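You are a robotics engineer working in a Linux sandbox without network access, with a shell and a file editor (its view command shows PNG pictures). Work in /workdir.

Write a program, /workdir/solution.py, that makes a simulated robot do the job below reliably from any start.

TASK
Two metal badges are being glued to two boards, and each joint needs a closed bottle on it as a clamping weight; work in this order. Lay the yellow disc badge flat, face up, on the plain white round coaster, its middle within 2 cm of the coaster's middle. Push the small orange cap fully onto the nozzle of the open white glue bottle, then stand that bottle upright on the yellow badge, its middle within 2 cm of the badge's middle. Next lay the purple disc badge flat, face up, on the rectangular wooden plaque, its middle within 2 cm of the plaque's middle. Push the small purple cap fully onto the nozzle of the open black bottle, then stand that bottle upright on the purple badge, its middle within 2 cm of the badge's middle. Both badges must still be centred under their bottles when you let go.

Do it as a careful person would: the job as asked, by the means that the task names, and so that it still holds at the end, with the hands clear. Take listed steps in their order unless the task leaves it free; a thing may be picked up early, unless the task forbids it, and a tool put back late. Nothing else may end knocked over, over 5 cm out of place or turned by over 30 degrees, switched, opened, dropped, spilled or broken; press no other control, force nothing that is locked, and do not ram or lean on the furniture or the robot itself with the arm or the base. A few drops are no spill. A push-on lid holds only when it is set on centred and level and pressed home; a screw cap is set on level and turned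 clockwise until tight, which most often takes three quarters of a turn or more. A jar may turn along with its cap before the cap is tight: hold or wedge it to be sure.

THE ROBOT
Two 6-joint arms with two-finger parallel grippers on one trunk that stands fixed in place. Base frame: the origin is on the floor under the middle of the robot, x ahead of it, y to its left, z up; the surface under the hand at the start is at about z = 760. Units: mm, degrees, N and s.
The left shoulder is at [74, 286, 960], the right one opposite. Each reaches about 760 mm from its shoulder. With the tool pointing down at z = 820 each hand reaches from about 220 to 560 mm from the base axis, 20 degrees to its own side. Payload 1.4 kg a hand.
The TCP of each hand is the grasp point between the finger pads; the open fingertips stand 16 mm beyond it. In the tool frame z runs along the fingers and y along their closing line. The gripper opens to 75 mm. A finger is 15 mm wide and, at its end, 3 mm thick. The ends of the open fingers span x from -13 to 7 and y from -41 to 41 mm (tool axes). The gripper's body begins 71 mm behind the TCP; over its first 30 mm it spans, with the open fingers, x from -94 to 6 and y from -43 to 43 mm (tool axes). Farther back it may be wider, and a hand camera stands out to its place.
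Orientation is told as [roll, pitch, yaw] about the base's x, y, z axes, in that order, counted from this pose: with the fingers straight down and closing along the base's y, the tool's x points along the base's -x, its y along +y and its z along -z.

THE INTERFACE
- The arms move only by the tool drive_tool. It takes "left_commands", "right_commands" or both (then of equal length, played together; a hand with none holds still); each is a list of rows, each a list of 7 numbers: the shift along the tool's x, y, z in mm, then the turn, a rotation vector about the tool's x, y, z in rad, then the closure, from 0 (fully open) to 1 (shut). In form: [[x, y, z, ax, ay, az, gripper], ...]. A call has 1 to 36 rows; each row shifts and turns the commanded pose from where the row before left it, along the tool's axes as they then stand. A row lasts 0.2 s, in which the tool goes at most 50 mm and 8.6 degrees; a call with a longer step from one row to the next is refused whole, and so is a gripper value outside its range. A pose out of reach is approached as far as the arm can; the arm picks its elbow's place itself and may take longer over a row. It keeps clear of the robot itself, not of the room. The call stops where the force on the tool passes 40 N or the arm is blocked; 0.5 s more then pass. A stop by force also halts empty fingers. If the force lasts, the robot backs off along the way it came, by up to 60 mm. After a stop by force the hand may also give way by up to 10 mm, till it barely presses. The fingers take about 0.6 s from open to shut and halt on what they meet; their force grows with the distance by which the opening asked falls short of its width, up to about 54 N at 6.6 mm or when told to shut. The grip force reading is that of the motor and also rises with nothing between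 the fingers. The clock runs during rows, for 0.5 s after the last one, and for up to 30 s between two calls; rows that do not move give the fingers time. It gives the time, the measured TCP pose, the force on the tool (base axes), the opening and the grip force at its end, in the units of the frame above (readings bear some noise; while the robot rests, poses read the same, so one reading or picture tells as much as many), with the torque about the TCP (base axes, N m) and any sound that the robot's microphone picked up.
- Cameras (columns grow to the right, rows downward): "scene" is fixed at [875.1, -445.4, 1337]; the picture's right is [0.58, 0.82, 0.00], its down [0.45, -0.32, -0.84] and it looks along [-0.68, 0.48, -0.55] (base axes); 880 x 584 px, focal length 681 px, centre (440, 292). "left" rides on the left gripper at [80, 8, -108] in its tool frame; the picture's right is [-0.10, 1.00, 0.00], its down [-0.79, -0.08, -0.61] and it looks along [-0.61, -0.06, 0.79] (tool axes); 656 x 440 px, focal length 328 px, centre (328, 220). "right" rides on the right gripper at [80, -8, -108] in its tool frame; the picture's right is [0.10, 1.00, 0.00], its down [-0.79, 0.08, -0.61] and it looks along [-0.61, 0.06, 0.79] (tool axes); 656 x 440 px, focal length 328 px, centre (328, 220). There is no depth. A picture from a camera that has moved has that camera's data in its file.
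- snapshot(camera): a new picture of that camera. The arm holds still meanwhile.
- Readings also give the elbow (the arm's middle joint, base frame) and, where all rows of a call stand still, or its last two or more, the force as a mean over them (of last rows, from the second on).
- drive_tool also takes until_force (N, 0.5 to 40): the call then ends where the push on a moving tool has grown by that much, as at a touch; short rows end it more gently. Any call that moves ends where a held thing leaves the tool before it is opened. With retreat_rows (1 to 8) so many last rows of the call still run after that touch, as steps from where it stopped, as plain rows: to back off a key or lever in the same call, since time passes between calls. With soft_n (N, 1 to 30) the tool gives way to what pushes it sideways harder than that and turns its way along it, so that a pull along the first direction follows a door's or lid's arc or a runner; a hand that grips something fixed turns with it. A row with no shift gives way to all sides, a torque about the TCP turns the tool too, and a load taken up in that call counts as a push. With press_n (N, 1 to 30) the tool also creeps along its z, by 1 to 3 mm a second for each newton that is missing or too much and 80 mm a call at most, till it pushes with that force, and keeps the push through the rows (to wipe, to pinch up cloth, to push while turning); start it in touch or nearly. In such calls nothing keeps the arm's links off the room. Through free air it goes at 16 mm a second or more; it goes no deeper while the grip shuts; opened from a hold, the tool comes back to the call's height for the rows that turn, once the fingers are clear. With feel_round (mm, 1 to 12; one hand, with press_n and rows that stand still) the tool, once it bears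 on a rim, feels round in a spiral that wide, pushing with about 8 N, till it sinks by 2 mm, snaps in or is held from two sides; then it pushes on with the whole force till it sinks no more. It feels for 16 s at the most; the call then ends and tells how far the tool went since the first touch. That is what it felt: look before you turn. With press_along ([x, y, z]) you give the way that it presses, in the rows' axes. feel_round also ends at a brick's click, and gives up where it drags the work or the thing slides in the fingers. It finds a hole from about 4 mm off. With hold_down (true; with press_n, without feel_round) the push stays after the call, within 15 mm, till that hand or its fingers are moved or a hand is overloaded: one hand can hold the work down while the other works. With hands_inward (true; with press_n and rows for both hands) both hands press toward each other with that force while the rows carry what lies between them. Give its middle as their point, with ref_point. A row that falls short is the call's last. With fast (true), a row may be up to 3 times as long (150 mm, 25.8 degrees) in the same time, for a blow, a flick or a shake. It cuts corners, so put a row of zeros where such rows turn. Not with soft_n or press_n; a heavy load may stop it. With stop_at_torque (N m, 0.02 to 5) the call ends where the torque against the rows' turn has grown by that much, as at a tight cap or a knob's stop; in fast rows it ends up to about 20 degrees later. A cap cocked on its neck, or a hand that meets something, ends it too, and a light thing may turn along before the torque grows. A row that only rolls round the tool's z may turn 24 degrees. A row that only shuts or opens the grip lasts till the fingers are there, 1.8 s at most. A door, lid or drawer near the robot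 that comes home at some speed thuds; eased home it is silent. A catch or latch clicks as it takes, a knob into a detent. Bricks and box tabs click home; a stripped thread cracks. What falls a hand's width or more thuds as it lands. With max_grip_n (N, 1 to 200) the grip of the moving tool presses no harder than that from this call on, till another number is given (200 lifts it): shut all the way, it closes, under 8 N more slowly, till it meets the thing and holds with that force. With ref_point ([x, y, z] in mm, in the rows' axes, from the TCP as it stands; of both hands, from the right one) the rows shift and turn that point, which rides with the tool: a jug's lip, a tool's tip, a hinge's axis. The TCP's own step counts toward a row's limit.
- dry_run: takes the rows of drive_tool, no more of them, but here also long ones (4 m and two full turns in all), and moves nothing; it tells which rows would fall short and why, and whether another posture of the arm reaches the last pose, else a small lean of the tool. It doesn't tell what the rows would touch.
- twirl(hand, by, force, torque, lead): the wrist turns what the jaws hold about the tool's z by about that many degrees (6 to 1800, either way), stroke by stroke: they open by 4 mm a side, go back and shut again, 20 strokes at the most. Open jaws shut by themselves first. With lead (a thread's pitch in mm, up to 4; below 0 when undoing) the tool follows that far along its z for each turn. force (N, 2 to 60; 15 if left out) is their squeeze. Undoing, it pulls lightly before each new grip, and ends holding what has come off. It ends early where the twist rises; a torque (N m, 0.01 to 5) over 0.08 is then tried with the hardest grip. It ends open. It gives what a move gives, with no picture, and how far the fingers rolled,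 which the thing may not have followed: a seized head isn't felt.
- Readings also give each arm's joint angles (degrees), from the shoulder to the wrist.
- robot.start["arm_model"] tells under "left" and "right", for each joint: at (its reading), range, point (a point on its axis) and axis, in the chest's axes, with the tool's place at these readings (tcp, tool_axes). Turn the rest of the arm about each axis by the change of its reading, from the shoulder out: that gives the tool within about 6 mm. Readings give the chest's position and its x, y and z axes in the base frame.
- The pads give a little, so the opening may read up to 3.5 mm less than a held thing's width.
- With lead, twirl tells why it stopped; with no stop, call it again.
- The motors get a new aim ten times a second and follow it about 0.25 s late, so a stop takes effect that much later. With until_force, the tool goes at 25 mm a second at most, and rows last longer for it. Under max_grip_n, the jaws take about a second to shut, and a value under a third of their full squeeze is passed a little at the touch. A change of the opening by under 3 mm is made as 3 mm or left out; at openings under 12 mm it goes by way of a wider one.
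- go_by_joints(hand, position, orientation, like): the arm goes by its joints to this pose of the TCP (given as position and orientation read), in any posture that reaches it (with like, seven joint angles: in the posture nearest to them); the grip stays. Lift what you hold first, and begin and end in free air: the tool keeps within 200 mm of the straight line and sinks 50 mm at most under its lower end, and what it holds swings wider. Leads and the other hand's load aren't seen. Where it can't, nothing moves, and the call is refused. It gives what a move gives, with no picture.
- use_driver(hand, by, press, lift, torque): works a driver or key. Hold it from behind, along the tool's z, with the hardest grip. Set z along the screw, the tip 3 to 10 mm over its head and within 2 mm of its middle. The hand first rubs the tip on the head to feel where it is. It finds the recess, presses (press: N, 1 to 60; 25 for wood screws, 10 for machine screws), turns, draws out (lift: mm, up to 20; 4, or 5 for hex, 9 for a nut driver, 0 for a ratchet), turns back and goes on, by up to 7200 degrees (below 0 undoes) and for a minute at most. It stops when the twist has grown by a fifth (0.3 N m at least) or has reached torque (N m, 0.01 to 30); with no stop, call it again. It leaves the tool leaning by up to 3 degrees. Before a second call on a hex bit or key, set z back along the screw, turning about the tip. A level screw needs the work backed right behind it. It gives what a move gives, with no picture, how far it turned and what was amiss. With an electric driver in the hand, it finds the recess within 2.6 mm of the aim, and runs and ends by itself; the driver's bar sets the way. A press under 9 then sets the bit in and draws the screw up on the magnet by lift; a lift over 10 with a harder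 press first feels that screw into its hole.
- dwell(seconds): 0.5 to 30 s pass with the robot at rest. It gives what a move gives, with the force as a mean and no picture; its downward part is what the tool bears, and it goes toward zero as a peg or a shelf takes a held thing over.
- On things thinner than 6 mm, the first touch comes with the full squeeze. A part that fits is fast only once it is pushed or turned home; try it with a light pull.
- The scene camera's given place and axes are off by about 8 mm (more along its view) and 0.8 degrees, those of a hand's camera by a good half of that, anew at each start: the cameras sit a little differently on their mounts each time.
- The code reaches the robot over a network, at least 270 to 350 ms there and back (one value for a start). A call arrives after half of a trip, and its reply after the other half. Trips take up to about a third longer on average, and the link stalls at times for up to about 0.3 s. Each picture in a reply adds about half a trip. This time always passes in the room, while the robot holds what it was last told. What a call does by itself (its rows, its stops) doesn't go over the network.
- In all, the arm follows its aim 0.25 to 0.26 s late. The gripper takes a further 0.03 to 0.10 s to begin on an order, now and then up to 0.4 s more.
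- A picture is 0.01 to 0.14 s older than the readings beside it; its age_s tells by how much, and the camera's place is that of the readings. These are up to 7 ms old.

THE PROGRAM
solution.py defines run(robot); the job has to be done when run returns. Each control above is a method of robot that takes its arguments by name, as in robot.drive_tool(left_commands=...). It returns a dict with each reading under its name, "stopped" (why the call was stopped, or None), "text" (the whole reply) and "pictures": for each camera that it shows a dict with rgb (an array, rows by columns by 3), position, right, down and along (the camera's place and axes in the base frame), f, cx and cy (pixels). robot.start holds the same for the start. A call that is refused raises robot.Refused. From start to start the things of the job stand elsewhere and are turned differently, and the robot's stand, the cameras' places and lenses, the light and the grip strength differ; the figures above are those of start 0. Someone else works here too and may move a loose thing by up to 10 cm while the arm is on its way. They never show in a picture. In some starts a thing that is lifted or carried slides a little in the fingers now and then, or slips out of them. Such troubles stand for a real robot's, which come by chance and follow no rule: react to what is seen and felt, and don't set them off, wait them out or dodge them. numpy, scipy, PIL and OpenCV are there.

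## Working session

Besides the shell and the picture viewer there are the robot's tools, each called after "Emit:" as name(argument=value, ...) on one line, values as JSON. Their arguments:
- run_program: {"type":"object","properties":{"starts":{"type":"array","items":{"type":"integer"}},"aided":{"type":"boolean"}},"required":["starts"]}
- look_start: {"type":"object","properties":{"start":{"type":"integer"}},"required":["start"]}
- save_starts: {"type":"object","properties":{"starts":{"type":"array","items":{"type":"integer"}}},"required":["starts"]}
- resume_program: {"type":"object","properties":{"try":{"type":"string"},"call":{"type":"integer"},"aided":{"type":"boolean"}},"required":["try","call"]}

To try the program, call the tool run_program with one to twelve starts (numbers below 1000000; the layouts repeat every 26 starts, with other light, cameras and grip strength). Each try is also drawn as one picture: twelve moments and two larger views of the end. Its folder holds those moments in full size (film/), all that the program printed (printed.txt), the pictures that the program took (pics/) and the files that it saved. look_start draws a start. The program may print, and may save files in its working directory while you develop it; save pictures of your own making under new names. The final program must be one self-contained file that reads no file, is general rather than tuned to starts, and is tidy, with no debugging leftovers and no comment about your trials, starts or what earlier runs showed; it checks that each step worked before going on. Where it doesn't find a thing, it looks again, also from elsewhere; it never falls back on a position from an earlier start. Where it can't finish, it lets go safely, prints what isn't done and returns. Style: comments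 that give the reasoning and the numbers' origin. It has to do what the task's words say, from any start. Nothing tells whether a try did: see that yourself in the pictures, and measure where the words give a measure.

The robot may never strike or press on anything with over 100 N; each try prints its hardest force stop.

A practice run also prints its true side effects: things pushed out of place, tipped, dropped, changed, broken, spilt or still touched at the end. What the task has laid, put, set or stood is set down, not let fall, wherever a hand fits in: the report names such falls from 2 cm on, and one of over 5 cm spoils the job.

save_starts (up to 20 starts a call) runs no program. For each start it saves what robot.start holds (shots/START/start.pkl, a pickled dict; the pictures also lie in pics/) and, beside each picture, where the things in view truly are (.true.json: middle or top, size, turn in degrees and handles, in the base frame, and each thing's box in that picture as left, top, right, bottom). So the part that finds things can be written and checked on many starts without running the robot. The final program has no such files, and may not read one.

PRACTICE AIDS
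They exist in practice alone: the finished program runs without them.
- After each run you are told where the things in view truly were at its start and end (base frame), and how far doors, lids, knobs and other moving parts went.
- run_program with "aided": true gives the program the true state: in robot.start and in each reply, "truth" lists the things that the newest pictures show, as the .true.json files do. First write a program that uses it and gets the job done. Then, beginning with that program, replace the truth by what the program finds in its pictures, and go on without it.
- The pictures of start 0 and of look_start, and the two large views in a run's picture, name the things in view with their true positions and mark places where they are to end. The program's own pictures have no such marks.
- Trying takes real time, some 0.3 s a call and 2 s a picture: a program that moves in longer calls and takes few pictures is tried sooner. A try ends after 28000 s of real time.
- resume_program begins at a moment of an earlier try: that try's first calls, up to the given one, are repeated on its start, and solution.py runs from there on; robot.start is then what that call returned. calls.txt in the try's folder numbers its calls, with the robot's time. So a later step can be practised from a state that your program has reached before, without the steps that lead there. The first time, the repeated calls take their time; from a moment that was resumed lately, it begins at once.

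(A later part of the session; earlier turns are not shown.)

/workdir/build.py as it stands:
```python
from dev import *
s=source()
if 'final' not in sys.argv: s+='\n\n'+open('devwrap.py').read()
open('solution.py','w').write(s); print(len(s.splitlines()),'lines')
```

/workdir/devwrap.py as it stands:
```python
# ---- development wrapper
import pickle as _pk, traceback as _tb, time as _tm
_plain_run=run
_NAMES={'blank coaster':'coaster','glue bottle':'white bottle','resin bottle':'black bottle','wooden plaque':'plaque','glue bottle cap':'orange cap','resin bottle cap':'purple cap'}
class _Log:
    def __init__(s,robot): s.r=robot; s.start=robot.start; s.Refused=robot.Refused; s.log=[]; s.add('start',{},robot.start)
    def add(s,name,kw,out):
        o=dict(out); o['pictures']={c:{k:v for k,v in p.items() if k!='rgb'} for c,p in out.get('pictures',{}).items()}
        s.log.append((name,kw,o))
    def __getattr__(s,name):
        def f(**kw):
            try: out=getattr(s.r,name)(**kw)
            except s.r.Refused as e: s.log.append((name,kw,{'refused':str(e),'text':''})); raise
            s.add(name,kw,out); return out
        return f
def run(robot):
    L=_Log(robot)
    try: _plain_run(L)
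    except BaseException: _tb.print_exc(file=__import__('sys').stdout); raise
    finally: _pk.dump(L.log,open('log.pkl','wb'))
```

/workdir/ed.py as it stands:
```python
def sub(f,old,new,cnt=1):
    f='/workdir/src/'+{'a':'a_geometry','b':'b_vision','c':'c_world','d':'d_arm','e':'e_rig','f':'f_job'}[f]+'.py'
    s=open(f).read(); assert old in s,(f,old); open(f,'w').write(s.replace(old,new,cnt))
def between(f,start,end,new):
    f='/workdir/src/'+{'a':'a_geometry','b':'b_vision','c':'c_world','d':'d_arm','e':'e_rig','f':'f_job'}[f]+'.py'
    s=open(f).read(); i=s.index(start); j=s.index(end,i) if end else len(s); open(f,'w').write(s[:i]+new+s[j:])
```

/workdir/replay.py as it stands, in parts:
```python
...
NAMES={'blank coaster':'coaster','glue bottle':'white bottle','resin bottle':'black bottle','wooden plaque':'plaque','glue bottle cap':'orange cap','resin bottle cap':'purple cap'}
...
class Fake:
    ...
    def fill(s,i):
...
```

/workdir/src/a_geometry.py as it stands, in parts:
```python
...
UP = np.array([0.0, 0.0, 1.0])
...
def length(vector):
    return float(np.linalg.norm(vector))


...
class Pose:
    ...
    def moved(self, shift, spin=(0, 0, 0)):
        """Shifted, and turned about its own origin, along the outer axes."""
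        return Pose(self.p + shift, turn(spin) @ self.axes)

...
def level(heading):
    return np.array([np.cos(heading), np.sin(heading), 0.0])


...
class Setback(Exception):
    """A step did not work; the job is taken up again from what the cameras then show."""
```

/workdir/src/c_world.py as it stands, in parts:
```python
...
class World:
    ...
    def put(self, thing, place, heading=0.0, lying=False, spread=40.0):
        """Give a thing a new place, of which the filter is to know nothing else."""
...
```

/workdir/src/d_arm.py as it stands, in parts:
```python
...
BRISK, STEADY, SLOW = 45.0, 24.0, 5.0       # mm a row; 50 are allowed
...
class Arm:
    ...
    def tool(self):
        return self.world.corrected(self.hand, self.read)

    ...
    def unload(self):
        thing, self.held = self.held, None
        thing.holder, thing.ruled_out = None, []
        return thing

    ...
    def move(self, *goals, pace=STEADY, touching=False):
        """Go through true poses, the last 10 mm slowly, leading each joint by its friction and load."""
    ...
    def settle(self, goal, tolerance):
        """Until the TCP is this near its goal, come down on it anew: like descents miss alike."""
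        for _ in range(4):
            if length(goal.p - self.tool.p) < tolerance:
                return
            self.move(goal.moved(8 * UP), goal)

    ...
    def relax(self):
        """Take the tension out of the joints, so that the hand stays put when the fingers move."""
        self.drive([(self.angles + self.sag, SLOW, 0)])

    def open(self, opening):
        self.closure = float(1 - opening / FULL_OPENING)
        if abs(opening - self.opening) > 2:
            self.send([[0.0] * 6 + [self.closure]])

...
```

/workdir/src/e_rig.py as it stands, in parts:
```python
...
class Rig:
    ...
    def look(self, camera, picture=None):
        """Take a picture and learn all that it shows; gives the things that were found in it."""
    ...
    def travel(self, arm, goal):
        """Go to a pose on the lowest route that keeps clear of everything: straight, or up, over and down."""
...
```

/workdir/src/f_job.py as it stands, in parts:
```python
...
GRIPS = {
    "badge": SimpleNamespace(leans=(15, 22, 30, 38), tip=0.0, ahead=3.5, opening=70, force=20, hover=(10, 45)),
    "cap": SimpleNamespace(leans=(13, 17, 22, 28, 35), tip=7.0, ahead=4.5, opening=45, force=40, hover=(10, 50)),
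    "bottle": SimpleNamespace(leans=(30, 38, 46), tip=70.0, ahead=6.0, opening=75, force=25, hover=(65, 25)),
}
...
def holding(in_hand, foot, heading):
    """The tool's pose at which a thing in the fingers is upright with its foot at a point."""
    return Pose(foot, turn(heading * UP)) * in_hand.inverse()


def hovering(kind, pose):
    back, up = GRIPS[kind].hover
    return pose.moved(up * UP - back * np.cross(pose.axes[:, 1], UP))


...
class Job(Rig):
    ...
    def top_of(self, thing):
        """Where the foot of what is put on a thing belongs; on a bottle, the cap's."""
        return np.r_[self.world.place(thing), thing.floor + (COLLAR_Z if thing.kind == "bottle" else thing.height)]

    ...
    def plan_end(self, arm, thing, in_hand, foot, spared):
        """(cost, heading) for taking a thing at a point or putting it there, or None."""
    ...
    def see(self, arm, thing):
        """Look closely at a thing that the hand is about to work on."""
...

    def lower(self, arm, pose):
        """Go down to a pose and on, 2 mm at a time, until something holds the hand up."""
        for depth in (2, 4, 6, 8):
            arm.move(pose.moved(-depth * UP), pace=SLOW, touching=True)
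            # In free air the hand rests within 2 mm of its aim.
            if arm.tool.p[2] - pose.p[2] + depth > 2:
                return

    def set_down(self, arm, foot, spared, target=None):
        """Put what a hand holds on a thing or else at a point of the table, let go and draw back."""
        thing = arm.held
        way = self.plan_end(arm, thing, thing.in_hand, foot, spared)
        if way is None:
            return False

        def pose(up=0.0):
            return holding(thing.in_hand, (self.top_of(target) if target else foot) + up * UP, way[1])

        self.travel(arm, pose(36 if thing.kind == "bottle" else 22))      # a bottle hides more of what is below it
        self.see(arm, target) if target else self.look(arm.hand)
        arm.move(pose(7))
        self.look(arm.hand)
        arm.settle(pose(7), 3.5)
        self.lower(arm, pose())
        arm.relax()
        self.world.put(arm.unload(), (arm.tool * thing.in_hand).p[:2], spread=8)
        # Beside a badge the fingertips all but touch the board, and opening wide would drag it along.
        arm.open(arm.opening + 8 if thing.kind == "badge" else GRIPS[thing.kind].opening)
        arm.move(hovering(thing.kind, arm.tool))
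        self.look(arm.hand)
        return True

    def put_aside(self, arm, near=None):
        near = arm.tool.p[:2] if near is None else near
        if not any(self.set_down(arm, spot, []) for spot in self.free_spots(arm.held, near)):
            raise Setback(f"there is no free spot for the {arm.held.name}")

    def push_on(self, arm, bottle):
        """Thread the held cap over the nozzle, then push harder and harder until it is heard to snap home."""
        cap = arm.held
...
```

```bash
cd /workdir; cat runs/011_start*/printed.txt; python3 replay.py 11:1 | cut -c1-260 > /tmp/r1.txt; wc /tmp/r1.txt; grep -n -B6 -A3 Setback /tmp/r1.txt | head -90
```

```text
Bringing the yellow badge to the coaster.
Bringing the orange cap to the white bottle.
Bringing the white bottle to the yellow badge.
Setback: the yellow badge is not where it was.
Bringing the white bottle to the yellow badge.
Setback: the yellow badge is not where it was.
Bringing the white bottle to the yellow badge.
Bringing the purple badge to the plaque.
Setback: the purple badge has been moved.
Bringing the purple badge to the plaque.
Bringing the purple cap to the black bottle.
Bringing the black bottle to the purple badge.
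Setback: the purple badge is not where it was.
Bringing the black bottle to the purple badge.
Setback: the purple badge is not where it was.
Bringing the black bottle to the purple badge.
Done: both badges are centred on their boards, each under its closed bottle.
Bringing the yellow badge to the coaster.
Bringing the orange cap to the white bottle.
Bringing the white bottle to the yellow badge.
Bringing the purple badge to the plaque.
Setback: the purple badge has been moved.
Bringing the purple badge to the plaque.
Bringing the purple cap to the black bottle.
Bringing the black bottle to the purple badge.
Setback: the purple badge is not where it was.
Bringing the black bottle to the purple badge.
Setback: the purple badge is not where it was.
Bringing the black bottle to the purple badge.
Done: both badges are centred on their boards, each under its closed bottle.
Bringing the yellow badge to the coaster.
Bringing the orange cap to the white bottle.
Bringing the white bottle to the yellow badge.
Bringing the purple badge to the plaque.
Bringing the purple cap to the black bottle.
Bringing the black bottle to the purple badge.
Setback: the purple badge is not where it was.
Bringing the black bottle to the purple badge.
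Setback: the purple badge is not where it was.
Bringing the black bottle to the purple badge.
Done: both badges are centred on their boards, each under its closed bottle.
  227  5667 28300 /tmp/r1.txt
62- 56 l t89 n6 take/move tcp [542.  250.6 867.6] miss [-0.8  0.4 -1.8] [-0.1  0.5 -0.1] F [ 2.5 -0.7 -5.4] w 47.6
63- 57 LOOK left take err [ 0.4 -1.4  2.  -1.3 -0.7  2.3] ybe[ 2.3 -0.1] cr[ 2.4 -0.5]  HELD err [1.2 0.1 0.7] tilt true 1 est 0.4 fit [-1.3 -1.2  0.4] sup 0.89 seen 0.68 sc 0.39 0.39 [0. 0. 0.]
64- 58 LOOK scene  err [ 1.9  0.3 -2.   0.2 -0.2 -0.3]  
65- 59 l t93 n8 set_down/travel/move tcp [545.3 131.6 891.5] miss [-0.5  0.5 -1.8] [ 0.2  0.5 -0.1] F [-6.8  2.5 -3.1] w 47.6
66- 60 LOOK left set_down/see err [ 0.4 -0.4  2.2 -0.8 -0.6  2.5] pe[1.1 0.3]  HELD err [ 1.3 -0.2  0.2] tilt true 2 est 1.0 fit [-1.2 -1.   0.5] sup 0.89 seen 0.69 sc 0.33 0.33 [0. 0. 0.]
67- 61 LOOK left set_down/see err [ 0.4 -0.4  2.3 -0.8 -0.6  2.5] pe[1.1 0.3]  HELD err [ 1.2 -0.2  0.4] tilt true 2 est 1.0 fit [-1.2 -1.   0.5] sup 0.90 seen 0.69 sc 0.33 0.33 [0. 0. 0.]
68:Setback: the yellow badge is not where it was.
69- 62 LOOK left recover err [ 0.4 -0.3  2.4 -0.8 -0.6  2.5] pe[1.1 0.2]  HELD err [ 1.2 -0.3  0.5] tilt true 2 est 1.1 fit [-1.1 -0.9  0.4] sup 0.90 seen 0.69 sc 0.33 0.33 [0. 0. 0.] UNKNOWN ['yellow badge']
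70- 63 LOOK scene  err [ 1.8  0.3 -1.9  0.2 -0.3 -0.3] pcp[ 2.1 -0.6] ybe[ 2.2 -0.3] pbe[2.1 1.1] cr[ 2.1 -0.6] 
71-Bringing the white bottle to the yellow badge.
72- 64 LOOK scene  err [ 1.8  0.2 -1.7  0.2 -0.3 -0.3] pcp[ 2.1 -0.5] ybe[ 2.2 -0.4] pbe[2. 1.] cr[ 2.1 -0.7] 
73- 65 l t98 n3 set_down/travel/move tcp [545.  132.6 893.4] miss [-0.6  1.7  0.1] [0.2 0.1 0.3] F [ 7.3 -2.5 -1.7] w 47.6
74- 66 LOOK left set_down/see err [-0.2 -1.2  2.1 -0.8 -0.5  2.4] pe[1.3 0.5]  HELD err [1.1 0.1 1.3] tilt true 1 est 0.3 fit [-1.3 -1.   0.5] sup 0.89 seen 0.69 sc 0.33 0.33 [0. 0. 0.]
75- 67 LOOK left set_down/see err [-0.2 -1.2  2.2 -0.8 -0.5  2.4] pe[1.2 0.6]  HELD err [1.  0.1 1.3] tilt true 1 est 0.3 fit [-1.3 -1.   0.5] sup 0.89 seen 0.69 sc 0.33 0.33 [0. 0. 0.]
76:Setback: the yellow badge is not where it was.
77- 68 LOOK left recover err [-0.2 -1.2  2.2 -0.7 -0.5  2.4] pe[1.2 0.6]  HELD err [0.9 0.1 0.4] tilt true 1 est 0.3 fit [-1.2 -1.   0.5] sup 0.89 seen 0.69 sc 0.33 0.33 [0. 0. 0.] UNKNOWN ['yellow badge']
78- 69 LOOK scene  err [ 1.7  0.2 -1.5  0.2 -0.3 -0.3] pcp[ 2.  -0.5] ybe[ 2.3 -0.4] pbe[1.9 0.9] cr[ 2.1 -0.7] 
79- 70 l t105 n19 put_aside/<genexpr>/set_down/travel/move tcp [330.4   2.8 882.8] miss [-3.2  0.2 -0.5] [-0.1  0.2 -0.2] F [-0.4 -0.9  1.1] w 47.6
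--
107- 97 LOOK left set_down err [ 1.6 -1.5  2.  -1.4 -0.6  2.3] wbe[ 1.5 -1.5] cr[ 2.1 -1.6] pe[ 0.5 -1.2] 
108-Bringing the purple badge to the plaque.
109- 98 l t146 n11 take/park/go_to_outlook/travel/move tcp [ 287.6  407.5 1019.1] miss [ 0.9  1.9 -0.9] [ 0.2  0.  -0. ] F [-2.4 -2.6 -2.9] w 74.9
110- 99 r t147 n1 take/open tcp [ 291.1 -408.4 1019.1] went [ 2.1 -1.7  1.3] F [ 1.6 -0.2  1.2] w 69.8
111-100 r t151 n12 take/travel/move tcp [ 439.2 -124.8  820.4] miss [ 0.1  1.2 -1.4] [-0.   0.1  0.2] F [-6.8 -3.6  1.5] w 69.8
112-101 LOOK right take/see err [ 5.4 -4.2  0.6 -1.7 -0.4  0.7] bbe[0.9 0.8] pcp[ 1.7 -0.7] pbe[ 3.4 -1. ] pe[ 2.2 -0.4] 
113:Setback: the purple badge has been moved.
114-102 r t153 n1 recover/open tcp [ 444.9 -129.2  823.5] went [ 0.7 -0.   0.3] F [-1.1 -1.   0.7] w 74.9
115-103 r t154 n5 recover/move tcp [ 443.6 -129.8  861.6] miss [-1.2 -0.6 -1.9] [-0.   0.2  0.1] F [-1.2  0.  -3.3] w 74.9
116-104 LOOK right recover err [ 3.9 -2.7 -0.6 -1.7 -0.4  0.5] bbe[1.4 0.3] pcp[ 1.8 -0.7] pbe[ 2.8 -0.7] pe[ 1.7 -0.6] 
--
178-163 r t250 n6 take/move tcp [ 541.6 -213.3  863. ] miss [-1.  -0.7 -3.8] [-0.1  0.5 -0.1] F [-0.3 -0.5 -2.9] w 47.2
179-164 LOOK right take err [-0.8 -2.3 -1.  -1.7  0.2 -0.3] pbe[ 0.2 -3. ] pe[-0.5 -2.7]  HELD err [-0.3 -1.5  0.3] tilt true 1 est 0.7 fit [-0.2  0.2  0.1] sup 0.87 seen 0.67 sc 0.43 0.43 [0. 0. 0.]
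180-165 LOOK scene  err [ 1.7  0.3 -2.4  0.1 -0.3 -0.4] wbe[ 0.2 -2.9] pbe[ 0.2 -2.5] cr[ 0.7 -2.8] pe[-0.7 -2.6] 
181-166 r t254 n11 set_down/travel/move tcp [539.  -75.7 897.1] miss [-2.8  1.2 -3.8] [-0.1  0.5  0.4] F [-10.3  -5.3  -4.8] w 47.2
182-167 LOOK right set_down/see err [ 0.2 -4.6 -1.7 -1.8 -0.4 -0.4] wbe[ 0.2 -2.7] cr[ 0.7 -2.9]  HELD err [ 0.2 -2.1 -0.1] tilt true 1 est 0.0 fit [-0.4 -0.1  0.2] sup 0.87 seen 0.67 sc 0.49 0.49 [0. 0. 0.]
183-168 LOOK right set_down/see err [ 0.1 -4.7 -1.7 -1.7 -0.4 -0.4] wbe[ 0.2 -2.6] cr[ 0.7 -2.9]  HELD err [ 0.1 -3.  -0.1] tilt true 1 est 0.0 fit [-0.5 -0.2  0.2] sup 0.88 seen 0.67 sc 0.49 0.49 [0. 0. 0.]
184:Setback: the purple badge is not where it was.
185-169 LOOK right recover err [-0.1 -4.7 -1.7 -1.7 -0.4 -0.4] wbe[ 0.2 -2.5] cr[ 0.6 -3. ]  HELD err [-0.1 -3.1 -0.1] tilt true 1 est 0.1 fit [-0.4 -0.1  0.2] sup 0.87 seen 0.68 sc 0.49 0.49 [0. 0. 0.] UNKNOWN ['purple badge']
186-170 LOOK scene  err [ 1.9  0.4 -2.7  0.1 -0.3 -0.4] wbe[ 0.2 -2.8] pbe[ 0.2 -2.2] cr[ 0.7 -3. ] pe[-0.7 -2.8] 
187-Bringing the black bottle to the purple badge.
188-171 LOOK scene  err [ 1.9  0.4 -2.7  0.1 -0.3 -0.4] wbe[ 0.2 -2.9] pbe[ 0.2 -2.2] cr[ 0.8 -2.9] pe[-0.7 -2.8] 
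189-172 r t259 n1 set_down/travel/move tcp [540.7 -77.4 897.6] miss [-1.4 -0.9 -3.2] [-0.   0.  -0.2] F [-6.2 -4.  -2.4] w 47.2
190-173 LOOK right set_down/see err [-0.2 -4.6 -1.7 -1.7 -0.4 -0.4] wbe[ 0.2 -2.7] cr[ 0.7 -3.1]  HELD err [-0.9 -2.7 -0.3] tilt true 1 est 0.2 fit [-0.5 -0.3  0.2] sup 0.85 seen 0.67 sc 0.50 0.50 [0. 0. 0.]
191-174 LOOK right set_down/see err [-0.2 -4.6 -1.7 -1.7 -0.4 -0.4] wbe[ 0.3 -2.7] cr[ 0.7 -3.2]  HELD err [-0.9 -2.8 -0.2] tilt true 1 est 0.3 fit [-0.5 -0.4  0.2] sup 0.84 seen 0.67 sc 0.51 0.51 [0. 0. 0.]
192:Setback: the purple badge is not where it was.
193-175 LOOK right recover err [-0.3 -4.7 -1.7 -1.7 -0.4 -0.5] wbe[ 0.2 -2.6] cr[ 0.7 -3.1]  HELD err [-1.  -2.7 -0.2] tilt true 1 est 0.3 fit [-0.5 -0.4  0.3] sup 0.85 seen 0.67 sc 0.50 0.50 [0. 0. 0.] UNKNOWN ['purple badge']
194-176 LOOK scene  err [ 2.1  0.4 -2.9  0.1 -0.3 -0.4] wbe[ 0.2 -2.8] pbe[ 0.2 -2.3] cr[ 0.8 -3. ] pe[-0.7 -2.9] 
195-177 r t266 n12 put_aside/<genexpr>/set_down/travel/move tcp [377.   -5.5 882.2] miss [0.1 1.5 1.4] [-0.  -0.   0.2] F [ 3.7  2.9 -1.9] w 47.2
```

View /workdir/runs/011_start1/film.png

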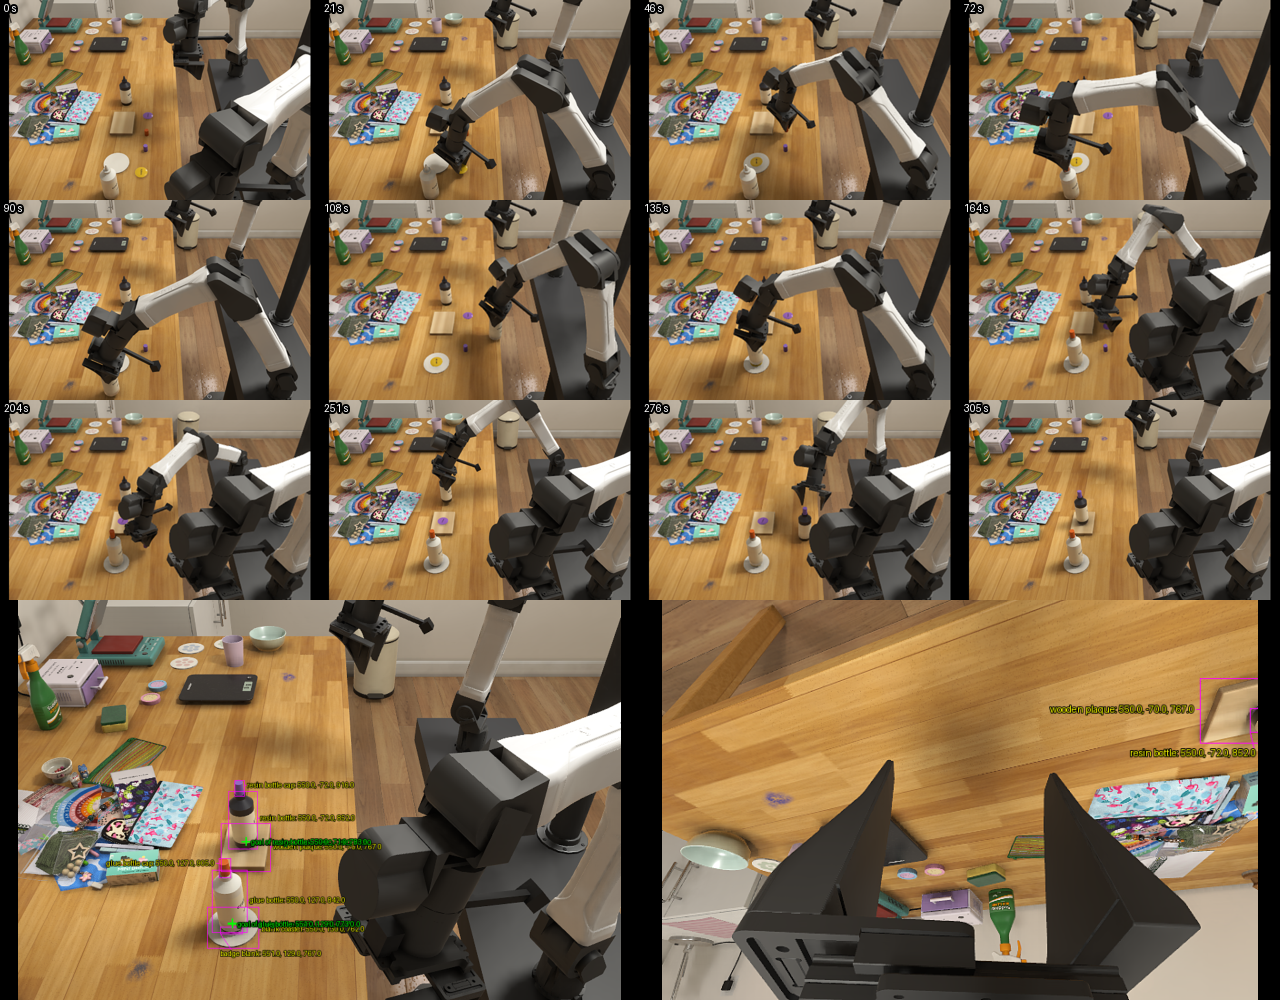

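```bash
cd /workdir; python3 replay.py 11:1 -q 60 167 57 101 >/dev/null; grep -n "pbe" /tmp/r1.txt | head -12 | cut -c1-220
```

```text
1:  0 LOOK scene  err [-0.5 -0.4 -1.9  0.1 -0.2 -0.1] wbe[ 2.  -3.5](0.81) bbe[ 2.9 -1.4] ocp[ 2.3 -2.8] pcp[ 2.1 -3.1] ybe[ 1.6 -3.2] pbe[ 2.5 -2.7] cr[ 2.1 -2.8] pe[ 2.1 -2.7] 
3:  0 LOOK right  err [ 0.6 -2.2 -1.8 -1.7 -1.5  0.7] ocp[-0.3 -1.9] ybe[-0.1 -2.1] pbe[-0.5 -1.9] pe[-0.5 -2.4] 
8:  4 LOOK left take/see err [ 0.7 -2.2  1.6 -0.6 -0.8  2.8] ocp[ 1.9 -1.9] pcp[ 1.8 -2.1] ybe[ 2.1 -2.2] pbe[ 1.7 -1.2](0.83) cr[ 2.2 -2.2] 
10:  6 LOOK left take/see err [ 0.4 -3.9  1.8 -0.5 -0.8  2.6] ocp[ 2.2 -2. ] ybe[ 2.1 -2.9] pbe[ 1.7 -0.2](0.63) cr[ 2.3 -2.7] 
15: 11 LOOK left take err [ 0.3 -4.1  1.3 -0.4 -0.8  2.6] ocp[ 2.  -1.8] pcp[ 1.9 -2.3] pbe[ 1.8 -0.2](0.68) cr[ 2.4 -2.7]  HELD err [ 2.2 -3.  -0.2] tilt true 1 est 0.8 fit [-0.4 -0.2 -0.4] sup 1.00 seen 0.69 sc 0.56 0.
28: 23 LOOK left take/see err [ 1.8 -1.2 -1.9 -0.5 -0.6  2.7] ocp[ 2.1 -0.4] pcp[ 2.2 -1.2] ybe[ 2.1 -1. ] pbe[2.2 1.1] cr[ 2.5 -1.1] pe[1.1 0.1] 
30: 25 LOOK left take/see err [ 2.2 -0.7 -0.7 -0.6 -0.2  2.8] ocp[ 2.2 -0.6] pcp[ 2.1 -1.4] pbe[2.  1.4] pe[0.6 0.4] 
35: 30 LOOK left take err [ 1.6 -1.1 -2.4 -0.7 -0.2  2.6] pcp[ 2.  -1.3] pbe[2.1 0.9] pe[0.3 0.4]  HELD err [ 3.2 -0.8 -1.2] tilt true 0 est 0.7 fit [-1.4 -0.7  0.4] sup 1.00 seen 0.36 sc 0.55 0.61 [ 0.  0. -2.]
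70: 63 LOOK scene  err [ 1.8  0.3 -1.9  0.2 -0.3 -0.3] pcp[ 2.1 -0.6] ybe[ 2.2 -0.3] pbe[2.1 1.1] cr[ 2.1 -0.6] 
72: 64 LOOK scene  err [ 1.8  0.2 -1.7  0.2 -0.3 -0.3] pcp[ 2.1 -0.5] ybe[ 2.2 -0.4] pbe[2. 1.] cr[ 2.1 -0.7] 
78: 69 LOOK scene  err [ 1.7  0.2 -1.5  0.2 -0.3 -0.3] pcp[ 2.  -0.5] ybe[ 2.3 -0.4] pbe[1.9 0.9] cr[ 2.1 -0.7] 
87: 78 LOOK left put_aside/<genexpr>/set_down err [ 0.8 -1.8  0.3 -1.5 -0.3  2.5] wbe[ 2.8 -0.5] bbe[1.3 1.2] pcp[ 2.5 -0.5] ybe[ 0.9 -0.3] pbe[1.9 0.5] cr[ 2.7 -0.4] 
```

View /workdir/pics/v.png

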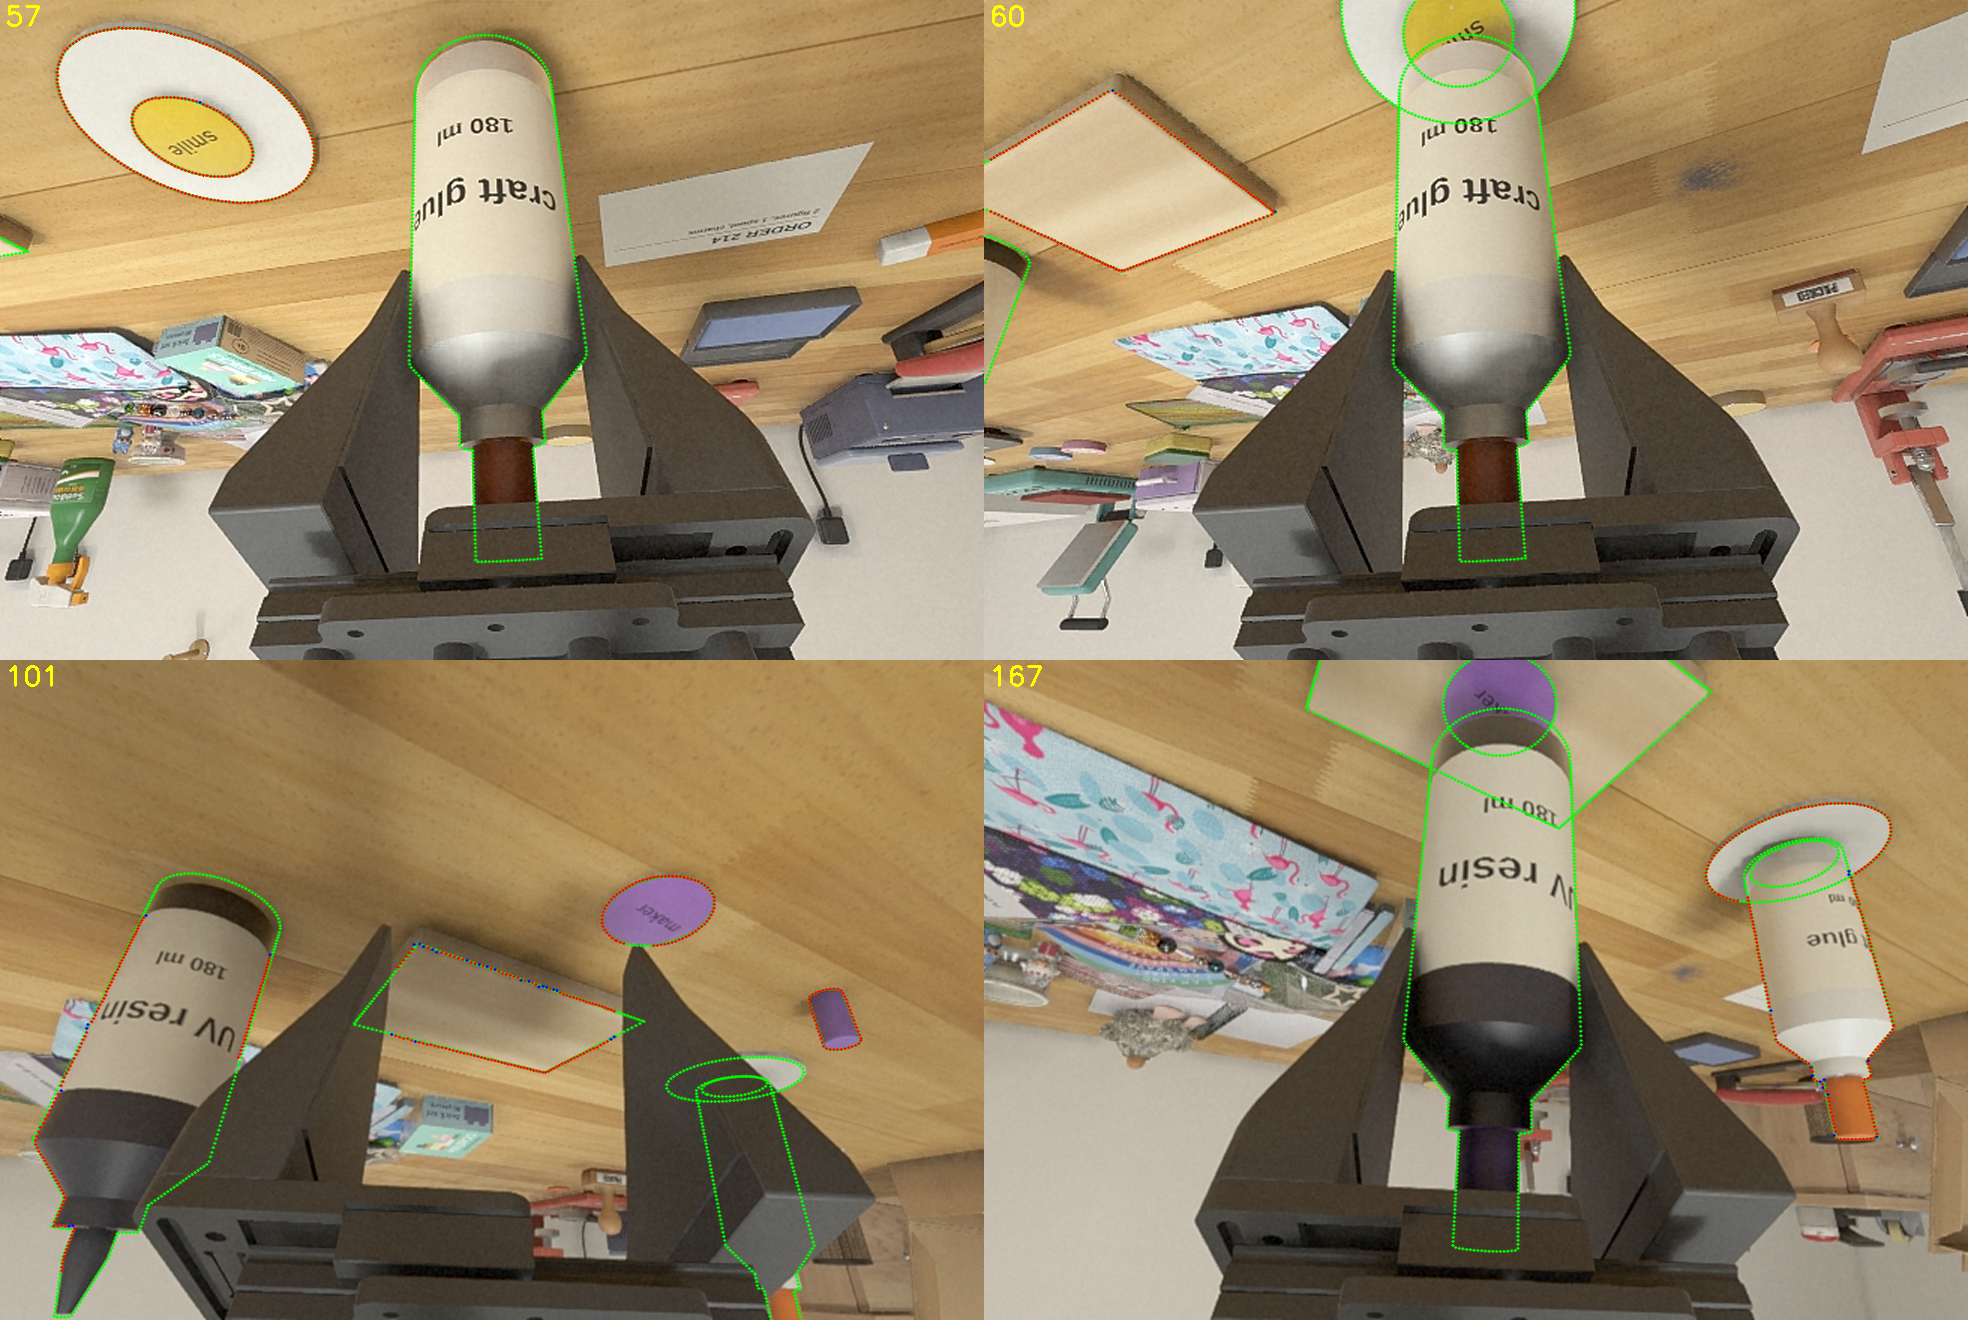

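```bash
cd /workdir; cat > t_events.py <<'EOF'
"""List changes of the true places in aided logs: who moved when, and where the hands were."""
import sys,glob,pickle,numpy as np
from replay import Fake,NAMES
np.set_printoptions(precision=0,suppress=True,linewidth=200)
for d in sorted(sum((glob.glob('runs/%03d_start%s'%(int(a.split(':')[0]),(a.split(':')+['*'])[1])) for a in sys.argv[1:]),[])):
    F=Fake.__new__(Fake); F.log=pickle.load(open(d+'/log.pkl','rb')); F.truth={}; F.d=d
    print(d); last={}
    for i,(n,k,o) in enumerate(F.log):
        if 'refused' in o: print('  refused',i,o['refused'][:200]); continue
        o2=dict(o); o2['pictures']={}; F.log[i]=(n,k,o2); F.fill(i)
        for name,t in F.truth.items():
            if t['at']!=i: continue
            c=np.array(t['centre'])
            near=min(np.linalg.norm(c-o[h+'_position']) if o[h+'_gripper_force']>5 else 1e3 for h in('left','right'))
            held=near<75
            if name in last:
                c0,i0,held0=last[name]
                if not held and not held0 and np.linalg.norm(c-c0)>4:
                    print(f'  {name}: calls {i0}->{i} t={o["t"]:.0f}',c0,'->',c,'tilt',t.get('tilt'),'hands',np.array(o['left_position']),np.array(o['right_position']))
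            last[name]=(c,i,held)
        if o.get('heard') : print('  heard',i,o['heard'])
        if o.get('stopped') : print('  stopped',i,o['stopped'])
EOF
python3 t_events.py 9 10 11; python3 - <<'EOF'
import pickle
L=pickle.load(open('/workdir/runs/011_start1/log.pkl','rb'))
for i in (98,99,100,101): print(i,L[i][0],[(t['name'],t['centre']) for t in L[i][2].get('truth') or [] if 'badge' in t['name']])
print(L[101][2]['truth'][0])
EOF
```

```text
98 drive_tool [('badge blank', [551.0, 129.0, 767.0]), ('badge blank', [450.0, -120.0, 763.0])]
99 drive_tool [('badge blank', [551.0, 129.0, 767.0]), ('badge blank', [450.0, -120.0, 763.0])]
100 drive_tool [('badge blank', [551.0, 129.0, 767.0]), ('badge blank', [445.0, -57.0, 763.0])]
101 snapshot [('badge blank', [551.0, 129.0, 767.0]), ('badge blank', [445.0, -57.0, 763.0])]
{'name': 'badge blank', 'centre': [551.0, 129.0, 767.0], 'size': [38.0, 38.0, 6.0], 'yaw': -79.0, 'tilt': 0, 'foot_top_z': [764.0, 770.0]}Traceback (most recent call last):
  File "/workdir/t_events.py", line 6, in <module>
    F=Fake.__new__(Fake); F.log=pickle.load(open(d+'/log.pkl','rb')); F.truth={}; F.d=d
                                            ~~~~^^^^^^^^^^^^^^^^^^^
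FileNotFoundError: [Errno 2] No such file or directory: 'runs/009_start1/log.pkl'
```

```bash
cd /workdir; python3 t_events.py 10 11; python3 replay.py 11:5 | cut -c1-200 | grep -v LOOK | sed -n 1,75p
```

```text
runs/010_start1
Bringing the yellow badge to the coaster.
  1 r t3 n9 take/park/go_to_outlook/travel/move tcp [ 286.5 -405.6 1019.7] miss [-0.1  0.1 -0.3] [0.2 0.4 0.1] F [-0.6  1.8 -1.9] w 74.9
  2 l t5 n1 take/open tcp [ 300.3  125.9 1014.7] went [-0.1  0.  -0. ] F [ 0.1 -0.1  0.2] w 70.0
  3 l t7 n8 take/travel/move tcp [351.2 129.4 821.9] miss [-0.9  1.   0.3] [0.1 0.3 0.3] F [ 0.2 -1.   1.9] w 70.0
  5 l t10 n5 take/move tcp [362.3 122.5 781.3] miss [ 0.2 -0.5  0.7] [ 0. -0. -0.] F [-1.2  0.3  1. ] w 70.0
  7 l t11 n2 take/lower/move tcp [364.7 121.9 777.8] miss [ 0.6 -0.1  3.1] [-0.  -0.2 -0.1] F [-4.7  1.1  4.9] w 70.0
  8 l t13 n2 take/relax tcp [364.4 121.4 777.9] went [-0.2 -0.5  0.1] F [ 0.7 -0.6  0.3] w 70.0
  9 l t16 n3 take/shut tcp [364.4 121.4 778. ] went [-0.   0.   0.1] F [ 0.2 -0.5 -0.2] w 36.8
 10 l t18 n5 take/move tcp [363.6 122.  798.9] miss [-0.8  0.6 -1.1] [ 0.1  0.4 -0.1] F [ 1.  -0.3 -4. ] w 36.8
 13 l t22 n6 set_down/travel/move tcp [451.4  80.6 802.5] miss [-2.1 -0.1 -1.3] [-0.   0.  -0.1] F [-5.2  2.5  0.5] w 36.8
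 15 l t24 n3 set_down/move tcp [455.3  78.  788.7] miss [-0.6  0.9 -0.3] [0.2 0.  0. ] F [-3.3  1.5  1.9] w 36.8
 17 l t26 n2 set_down/lower/move tcp [455.4  77.2 781.9] miss [-1.1  0.1  2. ] [ 0.2  0.  -0.1] F [-3.6  2.6  3.4] w 36.8
 18 l t27 n2 set_down/relax tcp [456.   77.3 782.9] went [0.6 0.1 0.9] F [ 1.1 -1.8 -0.9] w 36.8
 19 l t28 n1 set_down/open tcp [455.9  77.2 782.7] went [-0.1 -0.1 -0.2] F [ 0.4  0.2 -0.3] w 44.8
 20 l t30 n5 set_down/move tcp [447.1  82.5 825.6] miss [-0.1  0.4 -2. ] [ 0.2  0.4 -0.1] F [ 3.  -1.1 -2.4] w 44.8
Bringing the orange cap to the white bottle.
 22 l t33 n6 take/travel/move tcp [348.4 -52.5 833.2] miss [-0.1 -0.7 -0.3] [ 0.1  0.1 -0.2] F [-6.6  9.1 -0.5] w 44.8
 24 l t35 n4 take/move tcp [357.1 -62.3 784. ] miss [ 1.1 -1.2  0.4] [-0.1 -0.1 -0.2] F [-0.6  1.9  1.2] w 44.8
 26 l t38 n7 take/settle/move tcp [355.7 -60.1 780.8] miss [-1.1  1.4 -2.7] [0.1 0.1 0.1] F [-7.3  7.1  1.2] w 44.8
 27 l t41 n8 take/settle/move tcp [356.7 -61.7 785. ] miss [-0.1 -0.2  1.4] [-0.2 -0.2 -0.2] F [0.1 0.1 2.9] w 44.8
 28 l t42 n2 take/relax tcp [356.6 -61.7 785.2] went [-0.1  0.   0.2] F [0.1 0.1 0. ] w 44.8
 29 l t45 n3 take/shut tcp [356.3 -61.3 784.5] went [-0.3  0.4 -0.6] F [-1.1  1.5  0.1] w 15.0
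 30 l t46 n4 take/move tcp [356.1 -60.6 804.5] miss [-0.2  0.7 -2. ] [ 0.1  0.1 -0. ] F [ 0.3 -0.7 -3.3] w 15.0
 33 l t52 n21 push_on/travel/move tcp [457.8 197.6 948.8] miss [-0.2  1.3 -2.1] [0.3 0.2 0.2] F [-3.9  0.5 -2.4] w 15.0
 35 l t55 n5 push_on/move tcp [459.2 195.6 937. ] miss [0.6 0.1 1.1] [ 0.  -0.3 -0.1] F [-0.6  0.2  2. ] w 15.0
 37 l t58 n6 push_on/settle/move tcp [458.5 195.  935.8] miss [-0.2 -0.2  0. ] [-0.1 -0.1 -0. ] F [ 5.9 -0.9  2.5] w 15.0
 38 l t59 n3 push_on/move tcp [459.7 195.5 926.8] miss [0.9 0.2 1.1] [-0.   0.   0.2] F [ 0.5 -0.3  1.5] w 15.0
 39 l t60 n2 push_on/move tcp [459.5 194.3 922.1] miss [ 0.7 -1.   2.3] [-0.  -0.3 -0.1] F [ 2.6 -0.4 -0.3] w 15.0
 40 l t62 n4 push_on/move tcp [459.  196.1 912.2] miss [ 0.2  0.9 -0.6] [ 0.  -0.   0.1] F [-2.4  0.3  0.4] w 15.0
 41 l t63 n2 push_on/move tcp [458.8 194.7 907.9] miss [ 0.1 -0.6  1.1] [ 0.1  0.1 -0. ] F [1.2 0.  2.3] w 15.0
 43 l t66 n6 push_on/press tcp [458.6 196.  907.1] went [-0.2  1.1 -0.4] F [ 2.2 -0.3  8. ] w 15.0
 44 l t68 n5 push_on/press tcp [458.5 195.7 906.2] went [-0.1 -0.3 -1. ] F [ 1.7 -0.3 10.9] w 15.0 heard: snap
 45 l t69 n4 push_on/press tcp [458.2 195.7 906.1] went [-0.2 -0.  -0.1] F [ 1.1  0.1 14.2] w 15.0
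 46 l t72 n11 push_on/press tcp [459.8 195.3 906.8] went [ 1.5 -0.4  0.7] F [-0.6  0.3 -0.9] w 15.0
 47 l t73 n1 push_on/relax tcp [460.  195.3 906.9] went [ 0.2 -0.   0.1] F [ 1.9 -0.7 -0.1] w 15.0
 48 l t74 n1 push_on/open tcp [459.3 195.7 906.9] went [-0.7  0.4  0. ] F [-1.7  0.6 -1. ] w 45.1
 49 l t76 n5 push_on/move tcp [449.9 198.5 956.1] miss [ 0.3  0.3 -0.8] [-0.  -0.2  0.1] F [ 0.3  0.3 -1.6] w 45.1
Bringing the white bottle to the yellow badge.
 51 l t79 n1 take/open tcp [448.8 197.6 958.4] went [-0.2 -0.   1.3] F [-1.3  0.5 -2.6] w 74.9
 52 l t81 n6 take/travel/move tcp [390.7 213.  872.9] miss [ 0.6 -0.4  1.2] [-0.2 -0.1  0.1] F [ 2.6 -1.1 -0.7] w 74.9
 54 l t83 n6 take/settle/move tcp [390.9 212.2 871.2] miss [-0.1 -0.5 -0.5] [0.  0.  0.1] F [-0.8 -0.4  1. ] w 74.9
 55 l t85 n5 take/move tcp [452.6 197.3 846.7] miss [-1.2  1.1  0. ] [0.1 0.4 0.1] F [-4.1  1.   0.3] w 74.9
 57 l t87 n1 take/relax tcp [452.3 198.3 846.2] went [0.2 0.1 0.1] F [-1.2  0.3 -1.1] w 74.9
 58 l t90 n3 take/shut tcp [452.5 198.1 847.1] went [ 0.2 -0.2  1. ] F [-1.5  0.  -0.3] w 47.6
 59 l t92 n6 take/move tcp [451.2 198.5 867.5] miss [-1.4  0.5 -1.6] [0.  0.1 0. ] F [ 0.5 -0.3 -3. ] w 47.6
 62 l t96 n8 set_down/travel/move tcp [451.   81.3 891.4] miss [-1.3  0.9 -1.7] [ 0.2  0.4 -0.2] F [-1.1 -0.1 -1.6] w 47.6
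 64 l t98 n4 set_down/move tcp [452.1  82.1 864. ] miss [-0.6  1.4 -0.2] [0.3 0.  0.2] F [ 0.5 -0.1 -0.6] w 47.6
 66 l t100 n2 set_down/lower/move tcp [453.2  79.3 857. ] miss [ 0.5 -0.9  1.8] [ 0.2 -0.  -0. ] F [0.  0.9 1. ] w 47.6
 67 l t101 n1 set_down/lower/move tcp [454.8  79.9 857.2] miss [ 2.1 -0.4  4. ] [-0.  -0.1  0.2] F [ 0.  -1.1  1.6] w 47.6
 68 l t103 n2 set_down/relax tcp [455.1  80.4 857.4] went [0.3 0.5 0.2] F [ 1.6 -0.6 -2.2] w 47.6
 69 l t104 n1 set_down/open tcp [454.3  80.8 857.6] went [-0.8  0.4  0.2] F [-0.9  0.1 -1.1] w 74.5
 70 l t106 n6 set_down/move tcp [400.3 111.3 885. ] miss [ 2.9 -1.   2.5] [-0.6 -0.8 -0.1] F [ 3.9 -0.8 -0.6] w 74.5
Bringing the purple badge to the plaque.
 72 l t110 n10 take/park/go_to_outlook/travel/move tcp [ 285.2  407.2 1017.5] miss [-1.6  1.6 -2.5] [0.6 0.4 0.7] F [-1.4 -1.8 -2. ] w 74.5
 73 r t112 n1 take/open tcp [ 288.8 -416.7 1021.2] went [ 1.6 -1.5  0.7] F [-1.5  0.7 -1.1] w 70.0
 74 r t114 n10 take/travel/move tcp [ 347.4 -177.7  821.4] miss [-0.9  0.2 -0.2] [0.  0.  0.3] F [-4.6 -2.   0.7] w 70.0
 76 r t117 n4 take/move tcp [ 358.4 -175.4  779.7] miss [-0.5 -0.5 -0.9] [-0.4  0.3  0. ] F [ 0.8 -0.1  0.3] w 70.0
 78 r t119 n2 take/lower/move tcp [ 359.8 -174.4  777.2] miss [0.6 0.4 2.5] [ 0.1  0.  -0. ] F [ 0.5 -0.4  4.9] w 70.0
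 79 r t120 n2 take/relax tcp [ 359.9 -174.3  777.5] went [0.1 0.1 0.3] F [-0.8 -0.1  1.1] w 70.0
 80 r t123 n3 take/shut tcp [ 359.8 -174.2  777.6] went [-0.1  0.1  0.1] F [ 0.1 -0.2  0. ] w 36.8
 81 r t125 n4 take/move tcp [ 359.7 -174.8  798.9] miss [-0.  -0.7 -0.7] [-0.1  0.1 -0.1] F [ 0.4 -0.4 -1.8] w 36.8
 84 r t130 n10 set_down/travel/move tcp [ 458.  -126.6  812.6] miss [-0.1 -1.3 -0.9] [-0.1  0.   0.1] F [-3.7 -2.3 -0.3] w 36.8
 86 r t132 n4 set_down/move tcp [ 457.5 -125.6  799.6] miss [0.  0.4 0.6] [-0.3  0.4  0. ] F [4.1 1.7 0.1] w 36.8
 88 r t134 n2 set_down/lower/move tcp [ 458.2 -127.1  791.5] miss [ 0.6 -1.   1.6] [ 0.2  0.2 -0.1] F [0.7 1.2 3.3] w 36.8
 89 r t135 n1 set_down/lower/move tcp [ 457.6 -125.4  791.4] miss [0.  0.7 3.5] [ 0.   0.1 -0. ] F [1.5 0.3 2.8] w 36.8
 90 r t136 n3 set_down/relax tcp [ 457.9 -125.7  792. ] went [ 0.3 -0.3  0.6] F [-0.9 -0.9  0. ] w 36.8
 91 r t138 n1 set_down/open tcp [ 457.9 -125.8  791.9] went [-0.  -0.1 -0.1] F [ 0.6  0.1 -0.3] w 44.8
 92 r t139 n4 set_down/move tcp [ 448.3 -130.   834.8] miss [-0.4 -0.2 -2.1] [-0.1  0.1 -0. ] F [ 0.   0.5 -2.3] w 44.8
Bringing the purple cap to the black bottle.
 94 r t144 n7 take/travel/move tcp [350.2   7.2 832.5] miss [-1.8  1.4 -1.2] [-0.1 -0.1  0.2] F [-2.7 -3.8 -0.4] w 44.8
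 96 r t146 n4 take/move tcp [357.2  12.7 784. ] miss [-0.4 -0.7  0.3] [-0.4  0.2 -0. ] F [-2.9 -3.9  0.6] w 44.8
 98 r t148 n1 take/relax tcp [358.6  12.2 785. ] went [ 0.7 -0.2  0.5] F [ 0.1 -0.3 -0.5] w 44.8
 99 r t150 n3 take/shut tcp [358.4  12.4 785. ] went [-0.2  0.2 -0. ] F [-0.8 -1.  -0.1] w 15.0
100 r t152 n4 take/move tcp [358.1  11.9 805.9] miss [-0.3 -0.6 -1.1] [-0.1  0.1  0. ] F [-0.3 -0.5 -2.4] w 15.0
103 r t159 n23 push_on/travel/move tcp [ 451.  -265.6  951.9] miss [-0.6 -0.2  0.5] [-0.2  0.1  0.1] F [-4.1  0.  -1.6] w 15.0Traceback (most recent call last):
  File "/workdir/t_events.py", line 14, in <module>
    near=min(np.linalg.norm(c-o[h+'_position']) if o[h+'_gripper_force']>5 else 1e3 for h in('left','right'))
  File "/workdir/t_events.py", line 14, in <genexpr>
    near=min(np.linalg.norm(c-o[h+'_position']) if o[h+'_gripper_force']>5 else 1e3 for h in('left','right'))
                                                   ~^^^^^^^^^^^^^^^^^^^^
KeyError: 'left_gripper_force'
```

```bash
cd /workdir; python3 - <<'EOF'
s=open('t_events.py').read()
s=s.replace("        o2=dict(o);","        if 'left_gripper_force' in o: rd=o\n        o=dict(o,**{k:rd[k] for k in rd if k.startswith(('left','right')) or k=='t'})\n        o2=dict(o);")
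open('t_events.py','w').write(s)
from ed import *
between('f',"    def lower(self","    def put_aside",'''    def lower(self, arm, pose):
        """Go down to a pose and on, 2 mm at a time, until something holds the hand up."""
        for depth in (2, 4, 6, 8, 10):
            arm.move(pose.moved(-depth * UP), pace=SLOW, touching=True)
            # In free air the hand rests within 2 mm of its aim.
            if arm.tool.p[2] - pose.p[2] + depth > 2:
                return
        raise Setback(f"the {arm.hand} hand meets nothing where it should")

    def set_down(self, arm, foot, spared, target=None):
        """Put what a hand holds on a thing or else at a point of the table, let go and draw back."""
        thing = arm.held
        way = self.plan_end(arm, thing, thing.in_hand, foot, spared)
        if way is None:
            return False

        def pose(up=0.0):
            return holding(thing.in_hand, (self.top_of(target) if target else foot) + up * UP, way[1])

        hover = pose(25)
        if target and thing.kind == "bottle":
            # A bottle hides the badge below it, so that is looked at from the side it comes from.
            side = hover.axes[:, 1] * np.sign(hover.axes[:, 1] @ (arm.tool.p - hover.p))
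            hover = hover.moved(50 * side - 12 * level(way[1]))
        self.travel(arm, hover)
        self.see(arm, target) if target else self.look(arm.hand)
        arm.move(*[pose(22)] * (length((arm.tool.p - pose().p)[:2]) > 20), pose(7))
        self.look(arm.hand)
        arm.settle(pose(7), 3.5)
        self.lower(arm, pose())
        arm.relax()
        self.world.put(arm.unload(), (arm.tool * thing.in_hand).p[:2], spread=8)
        # Beside a badge the fingertips all but touch the board, and opening wide would drag it along.
        arm.open(arm.opening + 8 if thing.kind == "badge" else GRIPS[thing.kind].opening)
        arm.move(hovering(thing.kind, arm.tool))
        self.look(arm.hand)
        return True

''')
EOF
python3 t_events.py 10 11; python3 build.py
```

```text
runs/010_start1
  heard 49 snap
runs/010_start38
runs/011_start1
  heard 42 snap
  purple badge: calls 99->100 t=151 [ 450. -120.  763.] -> [445. -57. 763.] tilt 0 hands [ 286.  409. 1020.] [ 439. -125.  823.]
  heard 149 snap
runs/011_start38
  heard 50 snap
  purple badge: calls 79->80 t=136 [ 450. -220.  763.] -> [ 405. -159.  763.] tilt 0 hands [ 296.  398. 1019.] [ 440. -216.  825.]
  heard 130 snap
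runs/011_start5
  heard 44 snap
  heard 113 snap
1483 lines
```

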